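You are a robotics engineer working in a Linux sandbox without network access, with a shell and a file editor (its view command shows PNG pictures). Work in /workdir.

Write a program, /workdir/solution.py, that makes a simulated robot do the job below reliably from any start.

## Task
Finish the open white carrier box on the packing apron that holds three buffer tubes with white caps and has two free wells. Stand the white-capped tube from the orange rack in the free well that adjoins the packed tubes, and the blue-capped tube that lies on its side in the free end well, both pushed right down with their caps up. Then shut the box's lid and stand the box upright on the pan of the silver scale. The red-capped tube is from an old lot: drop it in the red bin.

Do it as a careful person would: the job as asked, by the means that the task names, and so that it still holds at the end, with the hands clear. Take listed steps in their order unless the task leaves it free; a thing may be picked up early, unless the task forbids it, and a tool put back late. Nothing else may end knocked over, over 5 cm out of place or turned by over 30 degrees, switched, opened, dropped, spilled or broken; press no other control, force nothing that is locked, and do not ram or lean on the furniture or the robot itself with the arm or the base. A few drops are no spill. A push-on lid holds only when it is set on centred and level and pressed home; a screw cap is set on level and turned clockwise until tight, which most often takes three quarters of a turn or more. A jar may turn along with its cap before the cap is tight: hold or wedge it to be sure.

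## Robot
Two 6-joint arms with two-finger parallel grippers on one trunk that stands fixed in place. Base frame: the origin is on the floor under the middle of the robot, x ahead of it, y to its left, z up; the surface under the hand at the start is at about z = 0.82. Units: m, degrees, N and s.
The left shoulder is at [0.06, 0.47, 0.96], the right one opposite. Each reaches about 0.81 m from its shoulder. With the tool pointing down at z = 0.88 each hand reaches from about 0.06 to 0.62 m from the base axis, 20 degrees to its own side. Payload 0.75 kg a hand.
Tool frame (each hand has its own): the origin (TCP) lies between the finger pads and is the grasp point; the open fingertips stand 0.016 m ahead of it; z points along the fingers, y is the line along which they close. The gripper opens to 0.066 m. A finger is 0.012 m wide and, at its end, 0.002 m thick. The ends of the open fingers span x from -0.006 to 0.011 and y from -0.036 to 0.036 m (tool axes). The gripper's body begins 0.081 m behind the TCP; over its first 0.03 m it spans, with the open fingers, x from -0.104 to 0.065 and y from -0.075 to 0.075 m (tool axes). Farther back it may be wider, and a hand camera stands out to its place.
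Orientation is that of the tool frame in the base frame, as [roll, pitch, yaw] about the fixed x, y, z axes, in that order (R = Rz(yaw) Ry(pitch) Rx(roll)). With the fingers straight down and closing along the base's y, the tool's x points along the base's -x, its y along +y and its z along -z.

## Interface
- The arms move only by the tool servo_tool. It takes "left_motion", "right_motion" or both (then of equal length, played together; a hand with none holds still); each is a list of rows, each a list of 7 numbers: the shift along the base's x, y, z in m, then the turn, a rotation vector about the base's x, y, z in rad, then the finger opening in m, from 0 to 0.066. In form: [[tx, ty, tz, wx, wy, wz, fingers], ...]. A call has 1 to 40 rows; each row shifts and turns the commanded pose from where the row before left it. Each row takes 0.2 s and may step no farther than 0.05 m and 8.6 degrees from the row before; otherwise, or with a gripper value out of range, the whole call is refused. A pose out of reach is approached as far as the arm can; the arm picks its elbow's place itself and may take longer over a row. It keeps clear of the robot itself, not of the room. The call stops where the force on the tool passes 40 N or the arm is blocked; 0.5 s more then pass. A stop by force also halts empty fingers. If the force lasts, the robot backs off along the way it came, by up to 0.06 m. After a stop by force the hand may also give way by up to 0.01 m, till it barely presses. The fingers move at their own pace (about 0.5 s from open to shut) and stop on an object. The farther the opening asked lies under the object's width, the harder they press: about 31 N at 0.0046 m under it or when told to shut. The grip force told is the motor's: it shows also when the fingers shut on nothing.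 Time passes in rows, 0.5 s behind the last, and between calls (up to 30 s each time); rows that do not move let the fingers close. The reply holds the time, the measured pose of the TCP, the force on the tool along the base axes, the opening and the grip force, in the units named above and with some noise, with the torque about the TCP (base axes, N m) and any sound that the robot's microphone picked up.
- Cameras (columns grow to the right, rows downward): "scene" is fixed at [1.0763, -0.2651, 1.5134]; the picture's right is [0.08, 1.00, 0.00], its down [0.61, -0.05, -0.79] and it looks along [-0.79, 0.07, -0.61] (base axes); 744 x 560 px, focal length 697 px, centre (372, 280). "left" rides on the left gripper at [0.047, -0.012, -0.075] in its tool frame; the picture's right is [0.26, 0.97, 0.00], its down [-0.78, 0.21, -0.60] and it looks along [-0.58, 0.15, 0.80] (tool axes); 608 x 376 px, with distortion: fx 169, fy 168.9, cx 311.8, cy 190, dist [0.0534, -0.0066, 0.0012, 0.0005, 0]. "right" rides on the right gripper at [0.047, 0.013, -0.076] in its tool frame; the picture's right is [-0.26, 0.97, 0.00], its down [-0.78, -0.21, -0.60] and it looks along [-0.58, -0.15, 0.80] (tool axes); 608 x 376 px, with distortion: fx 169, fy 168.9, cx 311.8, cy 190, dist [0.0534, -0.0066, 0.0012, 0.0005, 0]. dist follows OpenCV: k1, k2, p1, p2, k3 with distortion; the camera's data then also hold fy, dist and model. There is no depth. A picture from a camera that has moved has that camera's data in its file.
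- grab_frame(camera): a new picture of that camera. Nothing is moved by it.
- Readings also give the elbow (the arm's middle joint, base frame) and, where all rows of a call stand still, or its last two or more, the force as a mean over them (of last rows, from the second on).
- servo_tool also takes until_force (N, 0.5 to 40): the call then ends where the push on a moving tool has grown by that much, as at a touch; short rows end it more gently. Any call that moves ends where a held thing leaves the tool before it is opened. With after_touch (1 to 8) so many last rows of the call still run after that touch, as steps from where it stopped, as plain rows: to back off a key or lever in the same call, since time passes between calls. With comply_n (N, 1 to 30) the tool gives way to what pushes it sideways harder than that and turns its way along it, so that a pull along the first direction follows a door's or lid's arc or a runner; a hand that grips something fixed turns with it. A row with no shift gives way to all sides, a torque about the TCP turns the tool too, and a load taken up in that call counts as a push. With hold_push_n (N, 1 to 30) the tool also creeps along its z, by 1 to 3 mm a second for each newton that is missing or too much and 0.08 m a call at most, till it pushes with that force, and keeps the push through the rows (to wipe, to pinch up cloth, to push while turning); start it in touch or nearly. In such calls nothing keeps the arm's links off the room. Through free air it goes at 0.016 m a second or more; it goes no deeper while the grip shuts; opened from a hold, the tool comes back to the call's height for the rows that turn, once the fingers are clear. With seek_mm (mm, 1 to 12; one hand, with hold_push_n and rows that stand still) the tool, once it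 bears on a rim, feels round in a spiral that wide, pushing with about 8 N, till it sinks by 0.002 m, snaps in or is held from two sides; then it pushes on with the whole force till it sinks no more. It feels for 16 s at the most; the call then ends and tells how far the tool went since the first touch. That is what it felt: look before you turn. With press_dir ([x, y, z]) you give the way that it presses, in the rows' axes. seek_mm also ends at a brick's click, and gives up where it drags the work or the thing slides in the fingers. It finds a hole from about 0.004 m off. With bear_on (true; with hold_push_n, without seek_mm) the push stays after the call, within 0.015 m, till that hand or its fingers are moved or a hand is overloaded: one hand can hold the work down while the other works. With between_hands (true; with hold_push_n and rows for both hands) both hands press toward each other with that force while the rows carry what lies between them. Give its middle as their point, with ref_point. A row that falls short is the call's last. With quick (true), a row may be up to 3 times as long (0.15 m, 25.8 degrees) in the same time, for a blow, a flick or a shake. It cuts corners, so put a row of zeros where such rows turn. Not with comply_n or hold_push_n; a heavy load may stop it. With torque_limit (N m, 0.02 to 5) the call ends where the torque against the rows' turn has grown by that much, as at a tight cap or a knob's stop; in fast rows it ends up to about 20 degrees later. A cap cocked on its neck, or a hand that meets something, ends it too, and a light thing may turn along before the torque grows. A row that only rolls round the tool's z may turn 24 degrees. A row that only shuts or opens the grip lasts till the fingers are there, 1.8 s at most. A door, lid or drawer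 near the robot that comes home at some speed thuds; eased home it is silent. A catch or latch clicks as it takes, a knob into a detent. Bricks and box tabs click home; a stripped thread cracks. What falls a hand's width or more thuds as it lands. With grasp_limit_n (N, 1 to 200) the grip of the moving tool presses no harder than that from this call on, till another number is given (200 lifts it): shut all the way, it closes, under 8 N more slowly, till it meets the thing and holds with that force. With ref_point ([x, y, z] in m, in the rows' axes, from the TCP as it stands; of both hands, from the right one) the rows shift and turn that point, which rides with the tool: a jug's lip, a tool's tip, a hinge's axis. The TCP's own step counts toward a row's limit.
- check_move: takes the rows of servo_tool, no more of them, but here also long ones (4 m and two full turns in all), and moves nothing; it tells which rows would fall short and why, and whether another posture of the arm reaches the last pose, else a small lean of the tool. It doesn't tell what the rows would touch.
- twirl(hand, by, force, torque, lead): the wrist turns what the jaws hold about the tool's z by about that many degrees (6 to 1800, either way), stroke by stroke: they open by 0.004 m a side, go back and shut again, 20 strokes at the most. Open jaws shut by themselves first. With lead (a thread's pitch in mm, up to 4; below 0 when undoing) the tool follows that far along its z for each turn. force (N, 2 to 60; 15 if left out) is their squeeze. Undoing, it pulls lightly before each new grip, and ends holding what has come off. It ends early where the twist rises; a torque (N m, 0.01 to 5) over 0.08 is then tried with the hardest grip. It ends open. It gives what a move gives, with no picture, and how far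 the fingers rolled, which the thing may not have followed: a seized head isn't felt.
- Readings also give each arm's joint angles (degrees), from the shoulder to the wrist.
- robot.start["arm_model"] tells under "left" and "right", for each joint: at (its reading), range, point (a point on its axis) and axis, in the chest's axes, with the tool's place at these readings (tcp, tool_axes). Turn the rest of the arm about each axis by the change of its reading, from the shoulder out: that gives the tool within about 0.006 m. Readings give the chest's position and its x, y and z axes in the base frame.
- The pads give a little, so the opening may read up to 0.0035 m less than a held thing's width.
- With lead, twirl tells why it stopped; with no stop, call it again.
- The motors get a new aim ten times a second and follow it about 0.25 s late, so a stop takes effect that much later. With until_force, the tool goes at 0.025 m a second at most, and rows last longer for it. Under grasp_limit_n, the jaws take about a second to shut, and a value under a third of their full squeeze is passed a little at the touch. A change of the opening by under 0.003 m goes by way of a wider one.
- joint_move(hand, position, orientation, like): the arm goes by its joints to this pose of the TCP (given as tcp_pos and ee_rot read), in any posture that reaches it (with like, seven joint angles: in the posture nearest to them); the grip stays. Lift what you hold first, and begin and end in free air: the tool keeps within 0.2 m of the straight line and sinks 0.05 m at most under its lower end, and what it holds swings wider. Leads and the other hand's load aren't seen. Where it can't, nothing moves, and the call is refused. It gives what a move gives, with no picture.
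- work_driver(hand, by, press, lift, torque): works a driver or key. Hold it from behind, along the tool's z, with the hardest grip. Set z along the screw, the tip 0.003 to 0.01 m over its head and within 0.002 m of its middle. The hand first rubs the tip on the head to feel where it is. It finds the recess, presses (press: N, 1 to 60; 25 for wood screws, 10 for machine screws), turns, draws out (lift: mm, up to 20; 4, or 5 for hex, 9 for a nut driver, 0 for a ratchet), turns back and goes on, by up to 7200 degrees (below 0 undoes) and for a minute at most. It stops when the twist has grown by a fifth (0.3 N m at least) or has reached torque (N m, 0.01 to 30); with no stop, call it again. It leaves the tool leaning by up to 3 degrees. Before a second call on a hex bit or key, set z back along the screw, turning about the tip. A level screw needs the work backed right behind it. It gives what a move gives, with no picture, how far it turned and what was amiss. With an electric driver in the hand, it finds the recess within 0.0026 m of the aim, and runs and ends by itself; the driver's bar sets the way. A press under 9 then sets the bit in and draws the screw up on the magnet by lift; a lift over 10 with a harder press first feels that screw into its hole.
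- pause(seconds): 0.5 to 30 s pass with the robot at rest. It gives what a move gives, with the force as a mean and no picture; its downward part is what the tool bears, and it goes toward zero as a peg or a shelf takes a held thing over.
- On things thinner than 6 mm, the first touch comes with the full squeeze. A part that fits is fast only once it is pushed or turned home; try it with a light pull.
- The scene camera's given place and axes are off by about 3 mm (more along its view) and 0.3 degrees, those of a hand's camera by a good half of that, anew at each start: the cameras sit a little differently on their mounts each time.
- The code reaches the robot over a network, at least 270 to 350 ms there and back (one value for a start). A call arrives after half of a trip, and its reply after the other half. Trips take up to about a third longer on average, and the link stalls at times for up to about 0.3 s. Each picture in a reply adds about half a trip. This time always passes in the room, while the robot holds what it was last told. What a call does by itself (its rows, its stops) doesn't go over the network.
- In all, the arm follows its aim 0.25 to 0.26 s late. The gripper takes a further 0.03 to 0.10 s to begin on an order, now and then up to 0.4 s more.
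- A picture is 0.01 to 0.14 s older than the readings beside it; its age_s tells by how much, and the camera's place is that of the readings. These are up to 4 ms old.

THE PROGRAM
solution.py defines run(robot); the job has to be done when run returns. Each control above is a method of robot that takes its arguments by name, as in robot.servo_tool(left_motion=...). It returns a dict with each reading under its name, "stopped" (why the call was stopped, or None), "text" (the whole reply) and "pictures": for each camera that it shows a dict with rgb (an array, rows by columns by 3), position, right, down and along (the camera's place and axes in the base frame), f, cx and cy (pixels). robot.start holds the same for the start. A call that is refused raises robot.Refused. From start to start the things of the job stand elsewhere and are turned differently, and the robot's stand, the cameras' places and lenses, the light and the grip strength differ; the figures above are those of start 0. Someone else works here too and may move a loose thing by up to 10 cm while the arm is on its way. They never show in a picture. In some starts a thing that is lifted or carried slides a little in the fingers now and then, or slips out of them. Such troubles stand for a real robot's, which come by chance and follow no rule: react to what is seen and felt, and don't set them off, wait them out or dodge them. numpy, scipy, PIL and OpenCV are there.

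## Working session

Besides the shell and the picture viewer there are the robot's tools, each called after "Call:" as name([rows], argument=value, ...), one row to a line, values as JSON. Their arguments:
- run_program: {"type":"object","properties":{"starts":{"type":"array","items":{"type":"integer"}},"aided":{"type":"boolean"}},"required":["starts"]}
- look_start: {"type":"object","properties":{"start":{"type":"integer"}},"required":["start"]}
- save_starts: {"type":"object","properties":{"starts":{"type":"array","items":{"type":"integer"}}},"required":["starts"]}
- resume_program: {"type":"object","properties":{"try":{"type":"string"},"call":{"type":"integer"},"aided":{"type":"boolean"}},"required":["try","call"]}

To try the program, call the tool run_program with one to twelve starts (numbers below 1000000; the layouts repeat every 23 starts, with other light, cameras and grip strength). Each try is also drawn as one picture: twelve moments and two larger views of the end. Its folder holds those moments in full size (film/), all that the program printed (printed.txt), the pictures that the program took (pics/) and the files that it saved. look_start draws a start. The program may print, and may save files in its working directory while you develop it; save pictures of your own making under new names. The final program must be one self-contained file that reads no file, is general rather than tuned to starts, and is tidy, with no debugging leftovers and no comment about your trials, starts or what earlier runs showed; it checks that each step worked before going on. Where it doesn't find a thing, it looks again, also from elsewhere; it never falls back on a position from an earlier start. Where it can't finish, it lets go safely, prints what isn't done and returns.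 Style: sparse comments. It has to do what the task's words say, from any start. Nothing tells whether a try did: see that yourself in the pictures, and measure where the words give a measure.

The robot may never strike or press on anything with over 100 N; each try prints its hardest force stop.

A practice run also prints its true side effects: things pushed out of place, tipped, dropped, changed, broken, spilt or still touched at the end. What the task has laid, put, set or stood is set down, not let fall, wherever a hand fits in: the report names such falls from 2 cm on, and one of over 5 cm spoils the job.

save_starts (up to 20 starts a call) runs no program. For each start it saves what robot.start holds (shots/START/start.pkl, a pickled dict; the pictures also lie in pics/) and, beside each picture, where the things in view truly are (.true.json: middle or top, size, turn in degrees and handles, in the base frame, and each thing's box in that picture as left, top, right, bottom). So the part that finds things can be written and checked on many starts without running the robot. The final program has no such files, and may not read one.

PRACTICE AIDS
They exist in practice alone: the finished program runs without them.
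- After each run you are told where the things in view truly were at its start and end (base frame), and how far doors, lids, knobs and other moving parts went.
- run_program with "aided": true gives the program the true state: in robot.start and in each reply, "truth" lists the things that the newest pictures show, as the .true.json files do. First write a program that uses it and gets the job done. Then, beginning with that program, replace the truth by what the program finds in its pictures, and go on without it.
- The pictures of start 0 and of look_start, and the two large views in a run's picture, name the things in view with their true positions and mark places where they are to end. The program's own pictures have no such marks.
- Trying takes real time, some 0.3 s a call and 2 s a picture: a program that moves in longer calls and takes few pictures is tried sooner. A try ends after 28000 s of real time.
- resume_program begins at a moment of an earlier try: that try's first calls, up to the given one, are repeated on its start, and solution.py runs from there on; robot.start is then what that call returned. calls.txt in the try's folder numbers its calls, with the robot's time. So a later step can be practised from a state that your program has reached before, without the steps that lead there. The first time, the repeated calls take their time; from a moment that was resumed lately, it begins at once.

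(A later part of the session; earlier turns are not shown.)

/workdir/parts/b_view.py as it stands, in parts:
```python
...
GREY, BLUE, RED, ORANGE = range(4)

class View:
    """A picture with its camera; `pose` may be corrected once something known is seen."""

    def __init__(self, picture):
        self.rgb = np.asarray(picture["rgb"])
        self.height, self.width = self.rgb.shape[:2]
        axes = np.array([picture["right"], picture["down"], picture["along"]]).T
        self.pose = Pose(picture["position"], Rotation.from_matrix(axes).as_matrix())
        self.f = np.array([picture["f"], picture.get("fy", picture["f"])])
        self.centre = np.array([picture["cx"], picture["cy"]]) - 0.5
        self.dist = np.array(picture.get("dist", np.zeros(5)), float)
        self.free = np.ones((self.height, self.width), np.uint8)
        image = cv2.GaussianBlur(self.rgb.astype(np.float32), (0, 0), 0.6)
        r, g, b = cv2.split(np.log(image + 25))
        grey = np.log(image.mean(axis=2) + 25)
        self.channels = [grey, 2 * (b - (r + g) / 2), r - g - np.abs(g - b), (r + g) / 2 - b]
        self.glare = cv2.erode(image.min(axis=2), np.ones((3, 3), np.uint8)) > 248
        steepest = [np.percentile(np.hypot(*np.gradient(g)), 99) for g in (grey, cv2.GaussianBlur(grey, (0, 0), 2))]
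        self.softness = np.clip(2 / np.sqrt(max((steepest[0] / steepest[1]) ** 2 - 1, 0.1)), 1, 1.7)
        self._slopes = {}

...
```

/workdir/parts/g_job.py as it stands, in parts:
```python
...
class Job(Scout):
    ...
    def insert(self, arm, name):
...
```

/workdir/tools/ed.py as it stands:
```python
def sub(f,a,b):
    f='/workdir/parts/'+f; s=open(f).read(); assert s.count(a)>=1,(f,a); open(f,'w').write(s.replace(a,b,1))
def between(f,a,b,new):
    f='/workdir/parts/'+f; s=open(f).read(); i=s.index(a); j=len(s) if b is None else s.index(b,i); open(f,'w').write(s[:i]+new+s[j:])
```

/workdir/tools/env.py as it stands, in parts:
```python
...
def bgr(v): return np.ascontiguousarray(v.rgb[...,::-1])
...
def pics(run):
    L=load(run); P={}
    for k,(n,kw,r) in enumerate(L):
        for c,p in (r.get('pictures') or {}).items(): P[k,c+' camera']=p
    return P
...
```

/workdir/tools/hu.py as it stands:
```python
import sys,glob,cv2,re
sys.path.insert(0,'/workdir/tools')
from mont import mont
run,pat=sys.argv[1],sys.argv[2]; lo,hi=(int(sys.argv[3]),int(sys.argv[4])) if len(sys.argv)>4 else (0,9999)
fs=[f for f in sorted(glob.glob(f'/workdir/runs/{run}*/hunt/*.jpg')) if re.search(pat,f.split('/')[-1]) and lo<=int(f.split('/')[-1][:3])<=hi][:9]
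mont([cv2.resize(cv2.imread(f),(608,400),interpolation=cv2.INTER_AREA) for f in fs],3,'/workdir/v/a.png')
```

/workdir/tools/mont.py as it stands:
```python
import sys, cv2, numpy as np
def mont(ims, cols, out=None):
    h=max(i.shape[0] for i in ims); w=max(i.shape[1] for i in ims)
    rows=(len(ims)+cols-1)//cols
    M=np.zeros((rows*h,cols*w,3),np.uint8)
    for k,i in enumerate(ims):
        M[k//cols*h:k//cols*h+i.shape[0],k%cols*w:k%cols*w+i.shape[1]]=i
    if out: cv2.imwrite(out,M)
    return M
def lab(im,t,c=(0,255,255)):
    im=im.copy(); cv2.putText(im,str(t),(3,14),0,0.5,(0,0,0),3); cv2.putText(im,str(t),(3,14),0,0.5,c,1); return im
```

View /workdir/v/a.png

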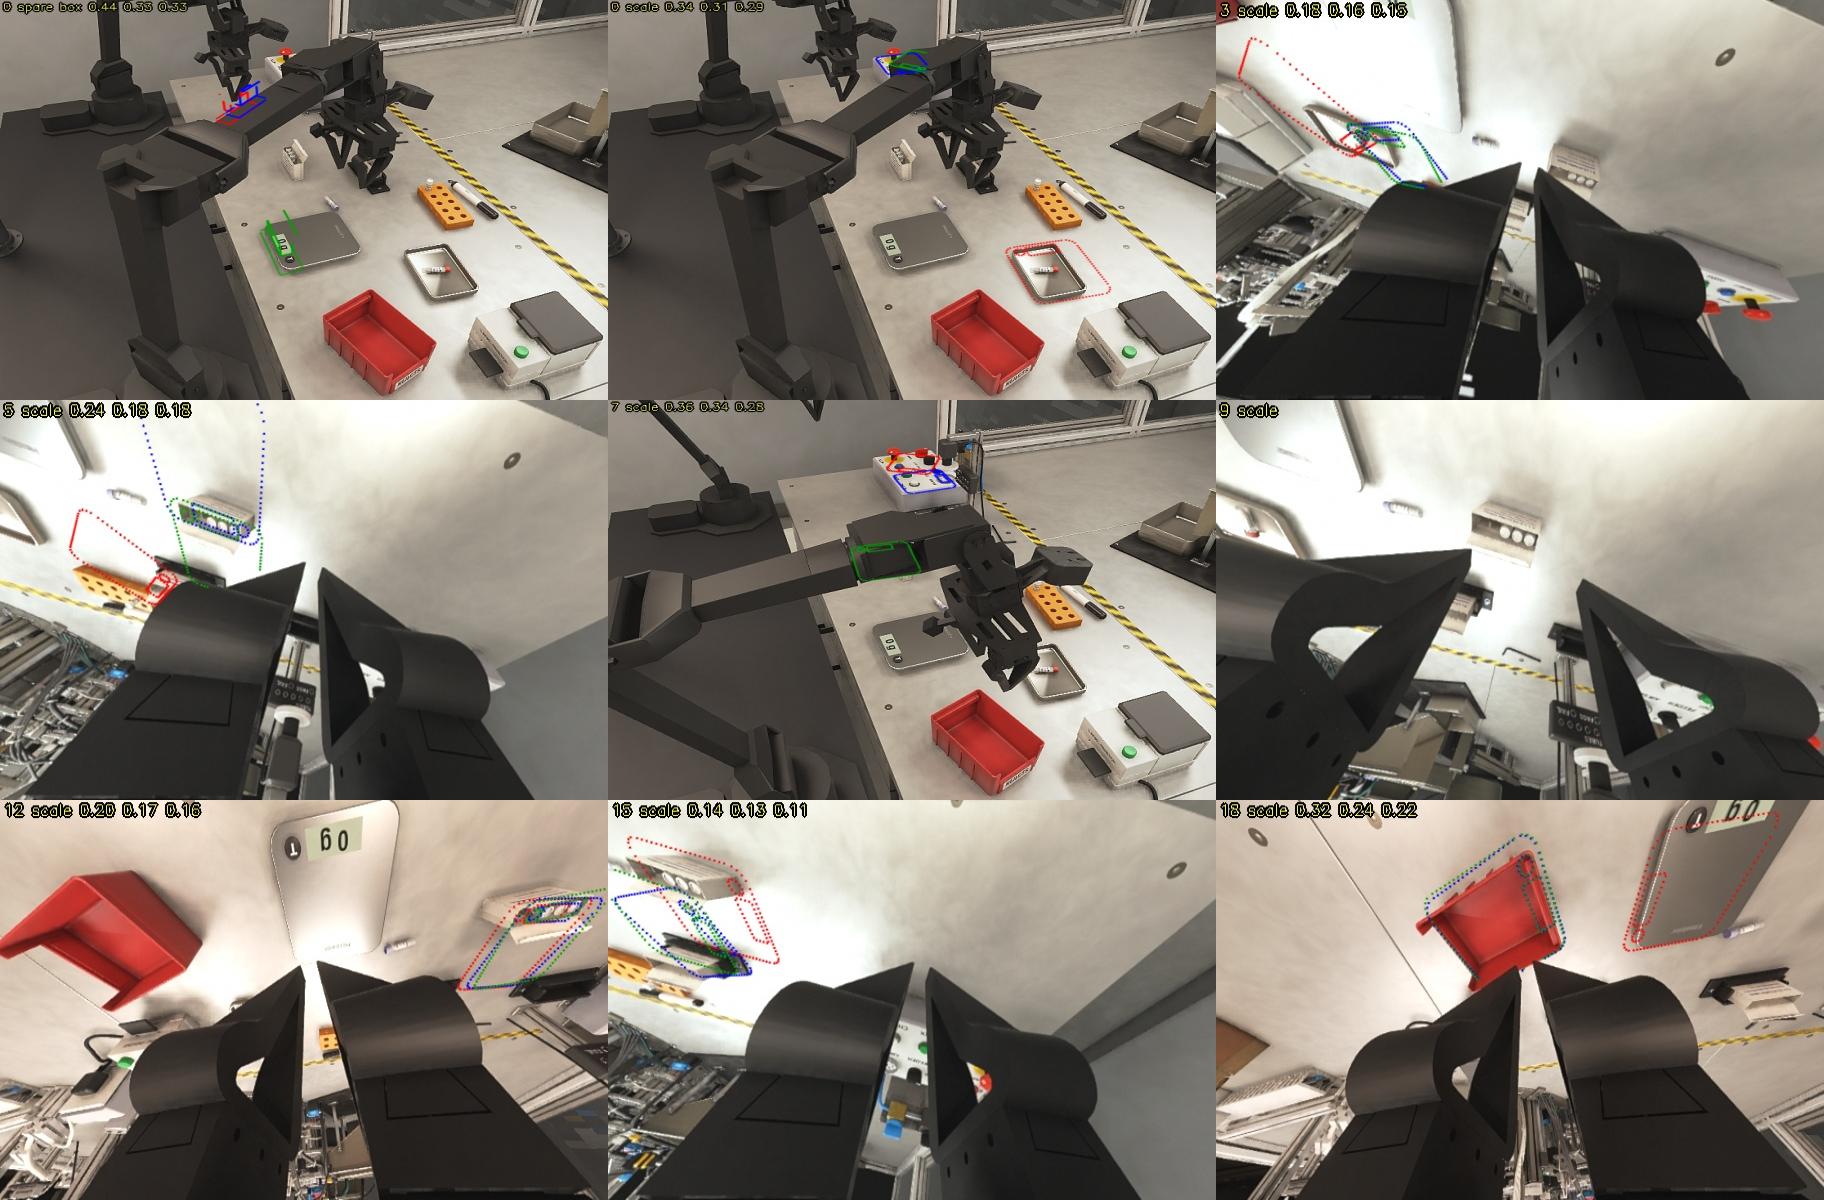

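```bash
cd /workdir && grep -a "HUNT" runs/023_start43/notes.txt | cut -c1-130; python tools/hu.py 023_start43 'blue' 0 300
```

```text
HUNT 0 s rack 0.58 (0.647 0.089 86) | 0.57 (0.647 0.087 -94) | 0.26 (0.644 0.036 86) | 0.26 (0.644 0.036 -94)
HUNT 0 s bin 0.51 (0.302 -0.178 35) | 0.50 (0.303 -0.178 -145) | 0.31 (0.325 -0.211 35) | 0.29 (0.324 -0.210 -145)
HUNT 0 s spare box 0.52 (0.550 0.248 0) | 0.50 (0.555 0.263 -180) | 0.45 (0.208 0.306 -18) | 0.42 (0.202 0.287 -18)
HUNT 0 s scale 0.61 (0.352 0.075 -0) | 0.32 (0.543 0.532 -92) | 0.29 (0.676 0.078 90) | 0.25 (0.636 0.571 75)
HUNT 3 r box 0.56 (0.407 0.334 0) | 0.42 (0.407 0.364 -180) | 0.28 (0.407 0.334 -180) | 0.16 (0.405 0.351 -14)
HUNT 6 l box 0.58 (0.404 0.332 -2) | 0.45 (0.405 0.332 178) | 0.31 (0.405 0.332 178) | 0.31 (0.404 0.361 177)
HUNT 58 s blue-capped tube 0.71 (0.438 0.160 -81) | 0.53 (0.438 0.160 90) | 0.50 (0.438 0.161 -50) | 0.47 (0.437 0.158 -1)
HUNT 60 l blue-capped tube 
HUNT 62 l blue-capped tube 0.50 (0.440 0.159 -60) | 0.34 (0.437 0.161 -94) | 0.31 (0.440 0.157 84) | 0.17 (0.434 0.157 5)
HUNT 64 l blue-capped tube 0.33 (0.442 0.158 151) | 0.33 (0.535 -0.056 111) | 0.32 (0.442 0.156 64) | 0.28 (0.439 0.161 -48)
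HUNT 66 s blue-capped tube 0.71 (0.439 0.159 -81) | 0.53 (0.439 0.160 90) | 0.50 (0.439 0.160 -50) | 0.47 (0.438 0.158 -1)
HUNT 68 r blue-capped tube 0.69 (0.435 0.151 -87) | 0.50 (0.436 0.150 -20) | 0.49 (0.436 0.150 99) | 0.47 (0.435 0.151 -130)
HUNT 71 l blue-capped tube 
HUNT 74 r blue-capped tube 
HUNT 76 r blue-capped tube 0.37 (0.538 -0.082 169) | 0.19 (0.546 -0.086 -129) | 0.18 (0.544 -0.083 -16) | 0.10 (0.547 -0.082 125)
HUNT 79 l blue-capped tube 0.42 (0.442 0.339 -91) | 0.42 (0.442 0.428 90) | 0.41 (0.441 0.333 -91) | 0.39 (0.441 0.353 -91)
HUNT 81 l blue-capped tube 
HUNT 84 r blue-capped tube 0.17 (0.476 -0.068 86) | 0.10 (0.473 -0.072 175) | 0.05 (0.475 -0.066 -123) | 0.04 (0.478 -0.072 116)
HUNT 87 l blue-capped tube 
HUNT 90 r blue-capped tube 0.38 (0.533 -0.076 -174) | 0.34 (0.543 -0.028 -176) | 0.29 (0.545 -0.074 -101) | 0.26 (0.544 -0.071 102
HUNT 92 s red-capped tube 0.72 (0.556 -0.082 -16) | 0.66 (0.555 -0.085 -17) | 0.46 (0.558 -0.083 176) | 0.44 (0.557 -0.084 137)
HUNT 94 r red-capped tube 0.39 (0.552 -0.087 -17) | 0.30 (0.556 -0.087 11) | 0.29 (0.554 -0.087 54) | 0.28 (0.560 -0.091 -132)
```

View /workdir/v/a.png

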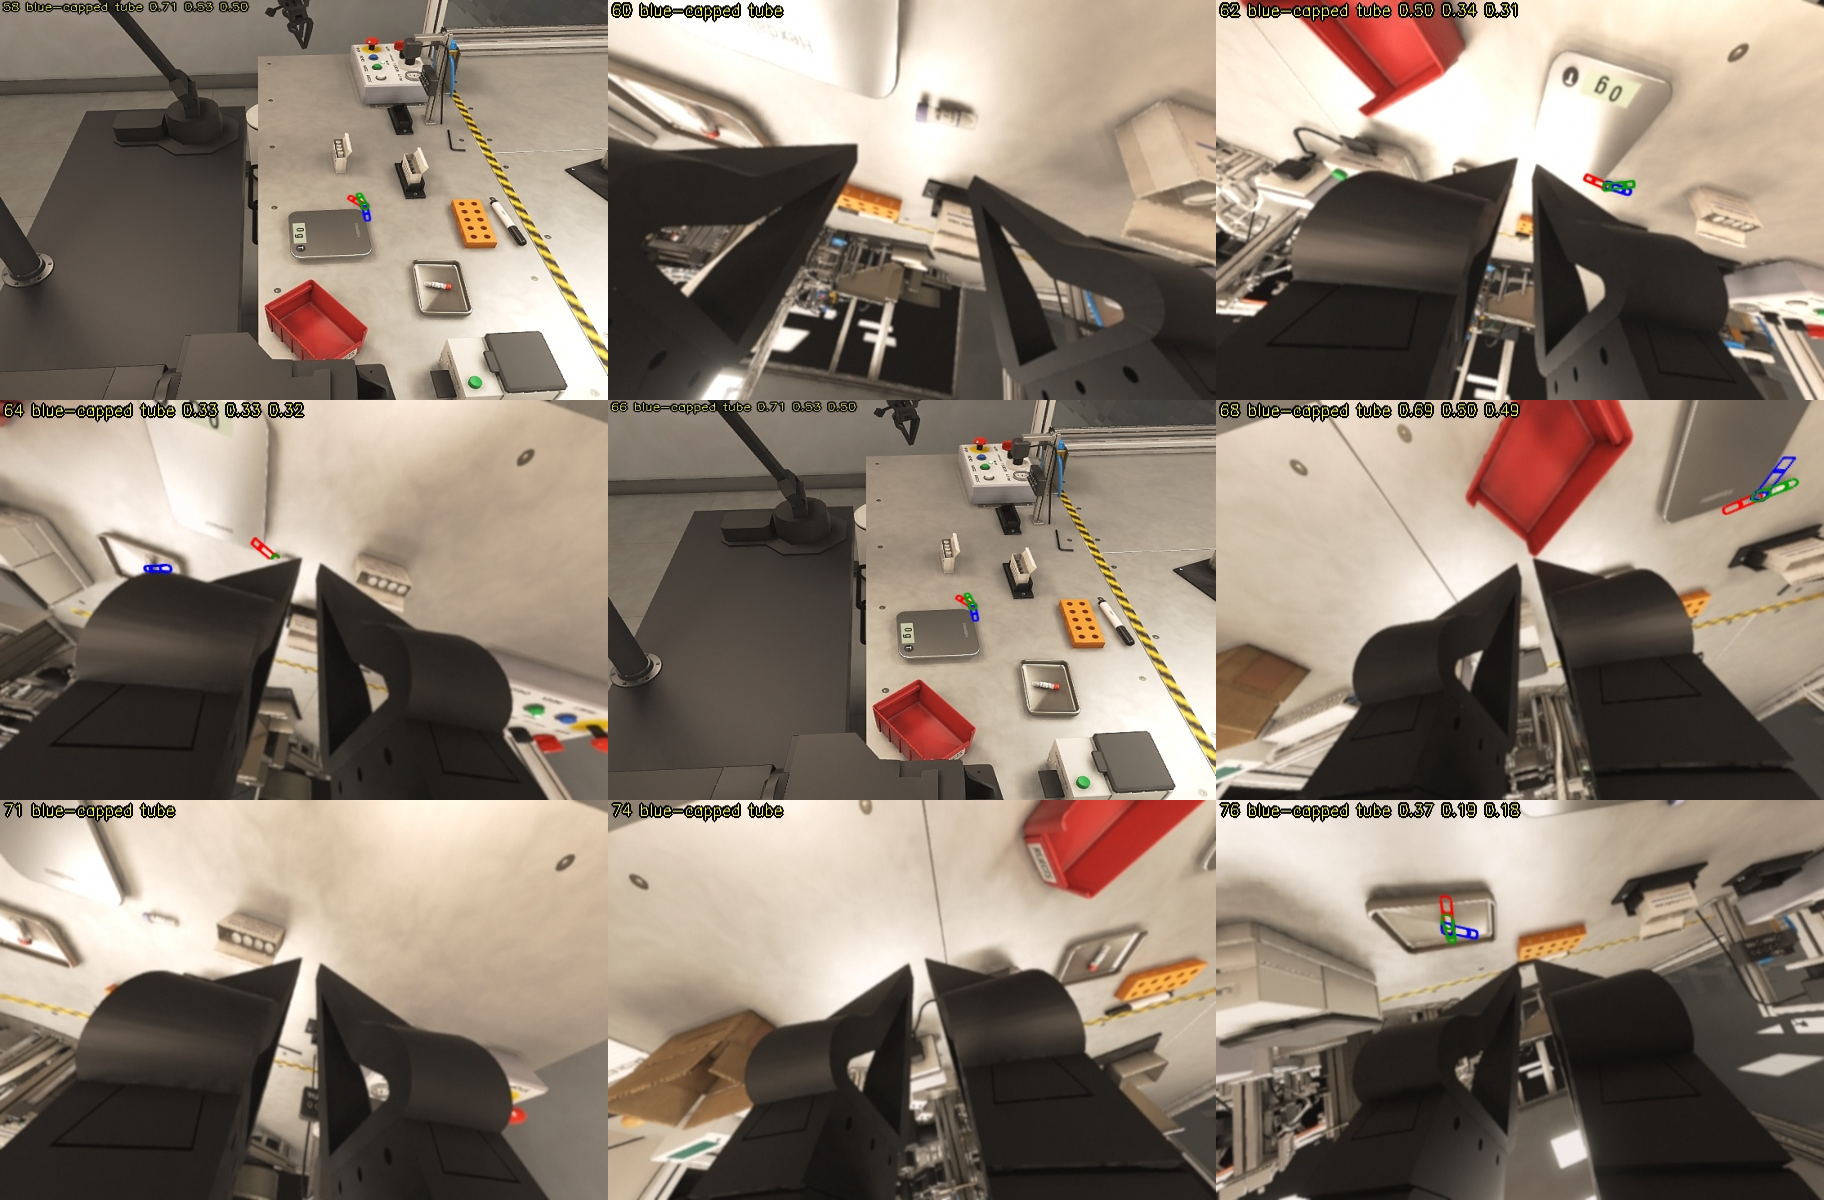

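```bash
cd /workdir && python - <<'E'
import sys; sys.path.insert(0,'tools')
from ed import *
sub('b_view.py','''        r, g, b = cv2.split(np.log(image + 25))
''','''        pale = image[(image.max(axis=2) < 240) & (image.mean(axis=2) >= min(130, image.mean()))]
        cast = np.median(pale / pale.mean(axis=1, keepdims=True), axis=0)
        r, g, b = cv2.split(np.log(np.minimum(image / cast, 250 / cast.max()) + 25))
''')
E
cat > t6.py <<'E'
exec(open('tools/env.py').read())
ims=[]
for run,k,c in (('023_start43',60,'left'),('023_start43',71,'left'),('023_start43',76,'right'),('023_start46',5,'left')):
    P=pics('runs/'+run); p=P[k,c+' camera']; v=View(p)
    image=cv2.GaussianBlur(v.rgb.astype(np.float32),(0,0),.6); r,g,b=cv2.split(np.log(image+25)); old=2*(b-(r+g)/2)
    ims+=[bgr(v)]+[cv2.cvtColor(np.clip(128+x*250,0,255).astype(np.uint8),cv2.COLOR_GRAY2BGR) for x in(old,v.channels[BLUE])]
mont([i[:260] for i in ims],3,'v/a.png')
E
OMP_NUM_THREADS=1 python t6.py
```

```text
(no output)
```

View /workdir/v/a.png

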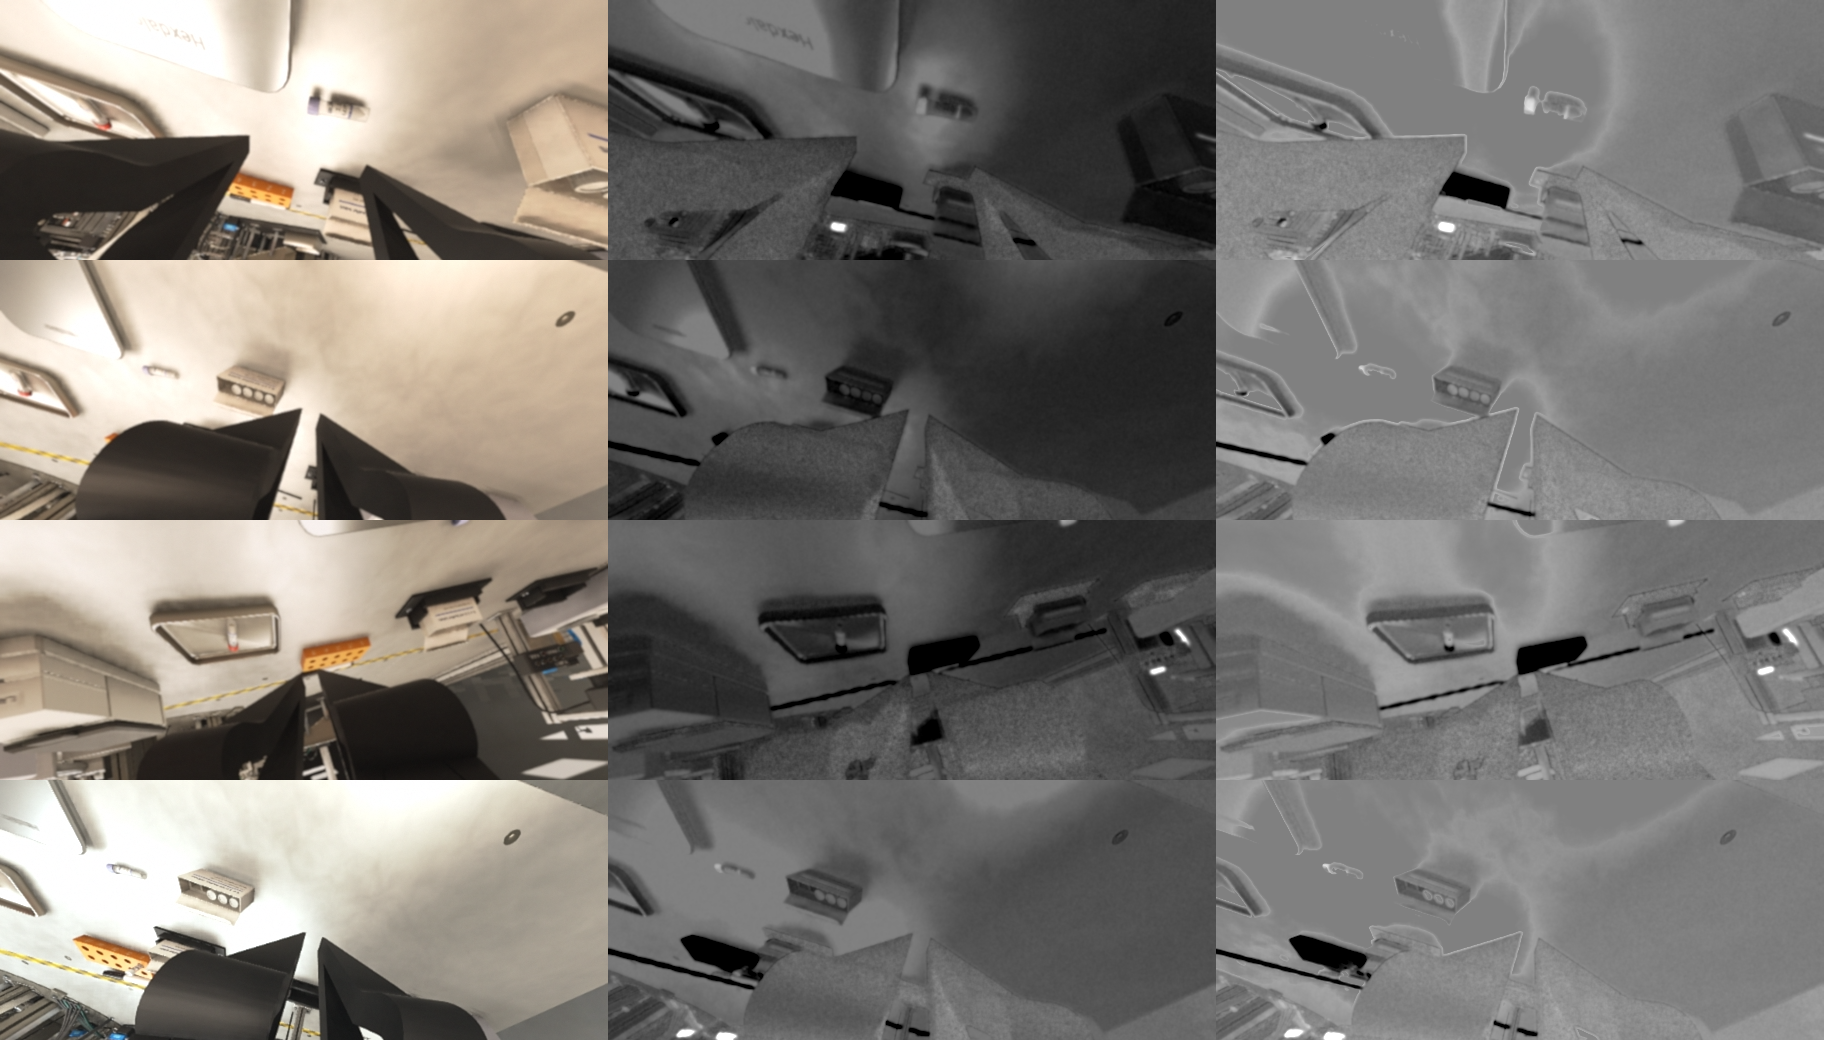

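```bash
cd /workdir && python - <<'E'
import sys; sys.path.insert(0,'tools')
from ed import *
between('b_view.py','        pale = image[','        self.glare','''        grey = np.log(image.mean(axis=2) + 25)
        r, g, b = cv2.split(tints(image))
        self.channels = [grey, 2 * (b - (r + g) / 2), r - g - np.abs(g - b), (r + g) / 2 - b]
''')
sub('b_view.py','''class View:''','''def tints(image):
    """Each colour's logarithm, less what is usual for grey of that brightness in the picture."""
    logs, bright = np.log(image + 25), image.mean(axis=2)
    logs -= logs.mean(axis=2, keepdims=True)
    greyish, levels = np.ptp(logs, axis=2) < 0.33, np.linspace(15, 255, 17)
    groups = [logs[greyish & (np.abs(bright - level) < 8)] for level in levels]
    usual = np.array([(level, *np.median(group, axis=0)) for level, group in zip(levels, groups) if len(group) > 200])
    return logs - np.dstack([np.interp(bright, usual[:, 0], usual[:, i]) for i in (1, 2, 3)]).astype(np.float32)


class View:''')
E
OMP_NUM_THREADS=1 python t6.py
```

```text
(no output)
```

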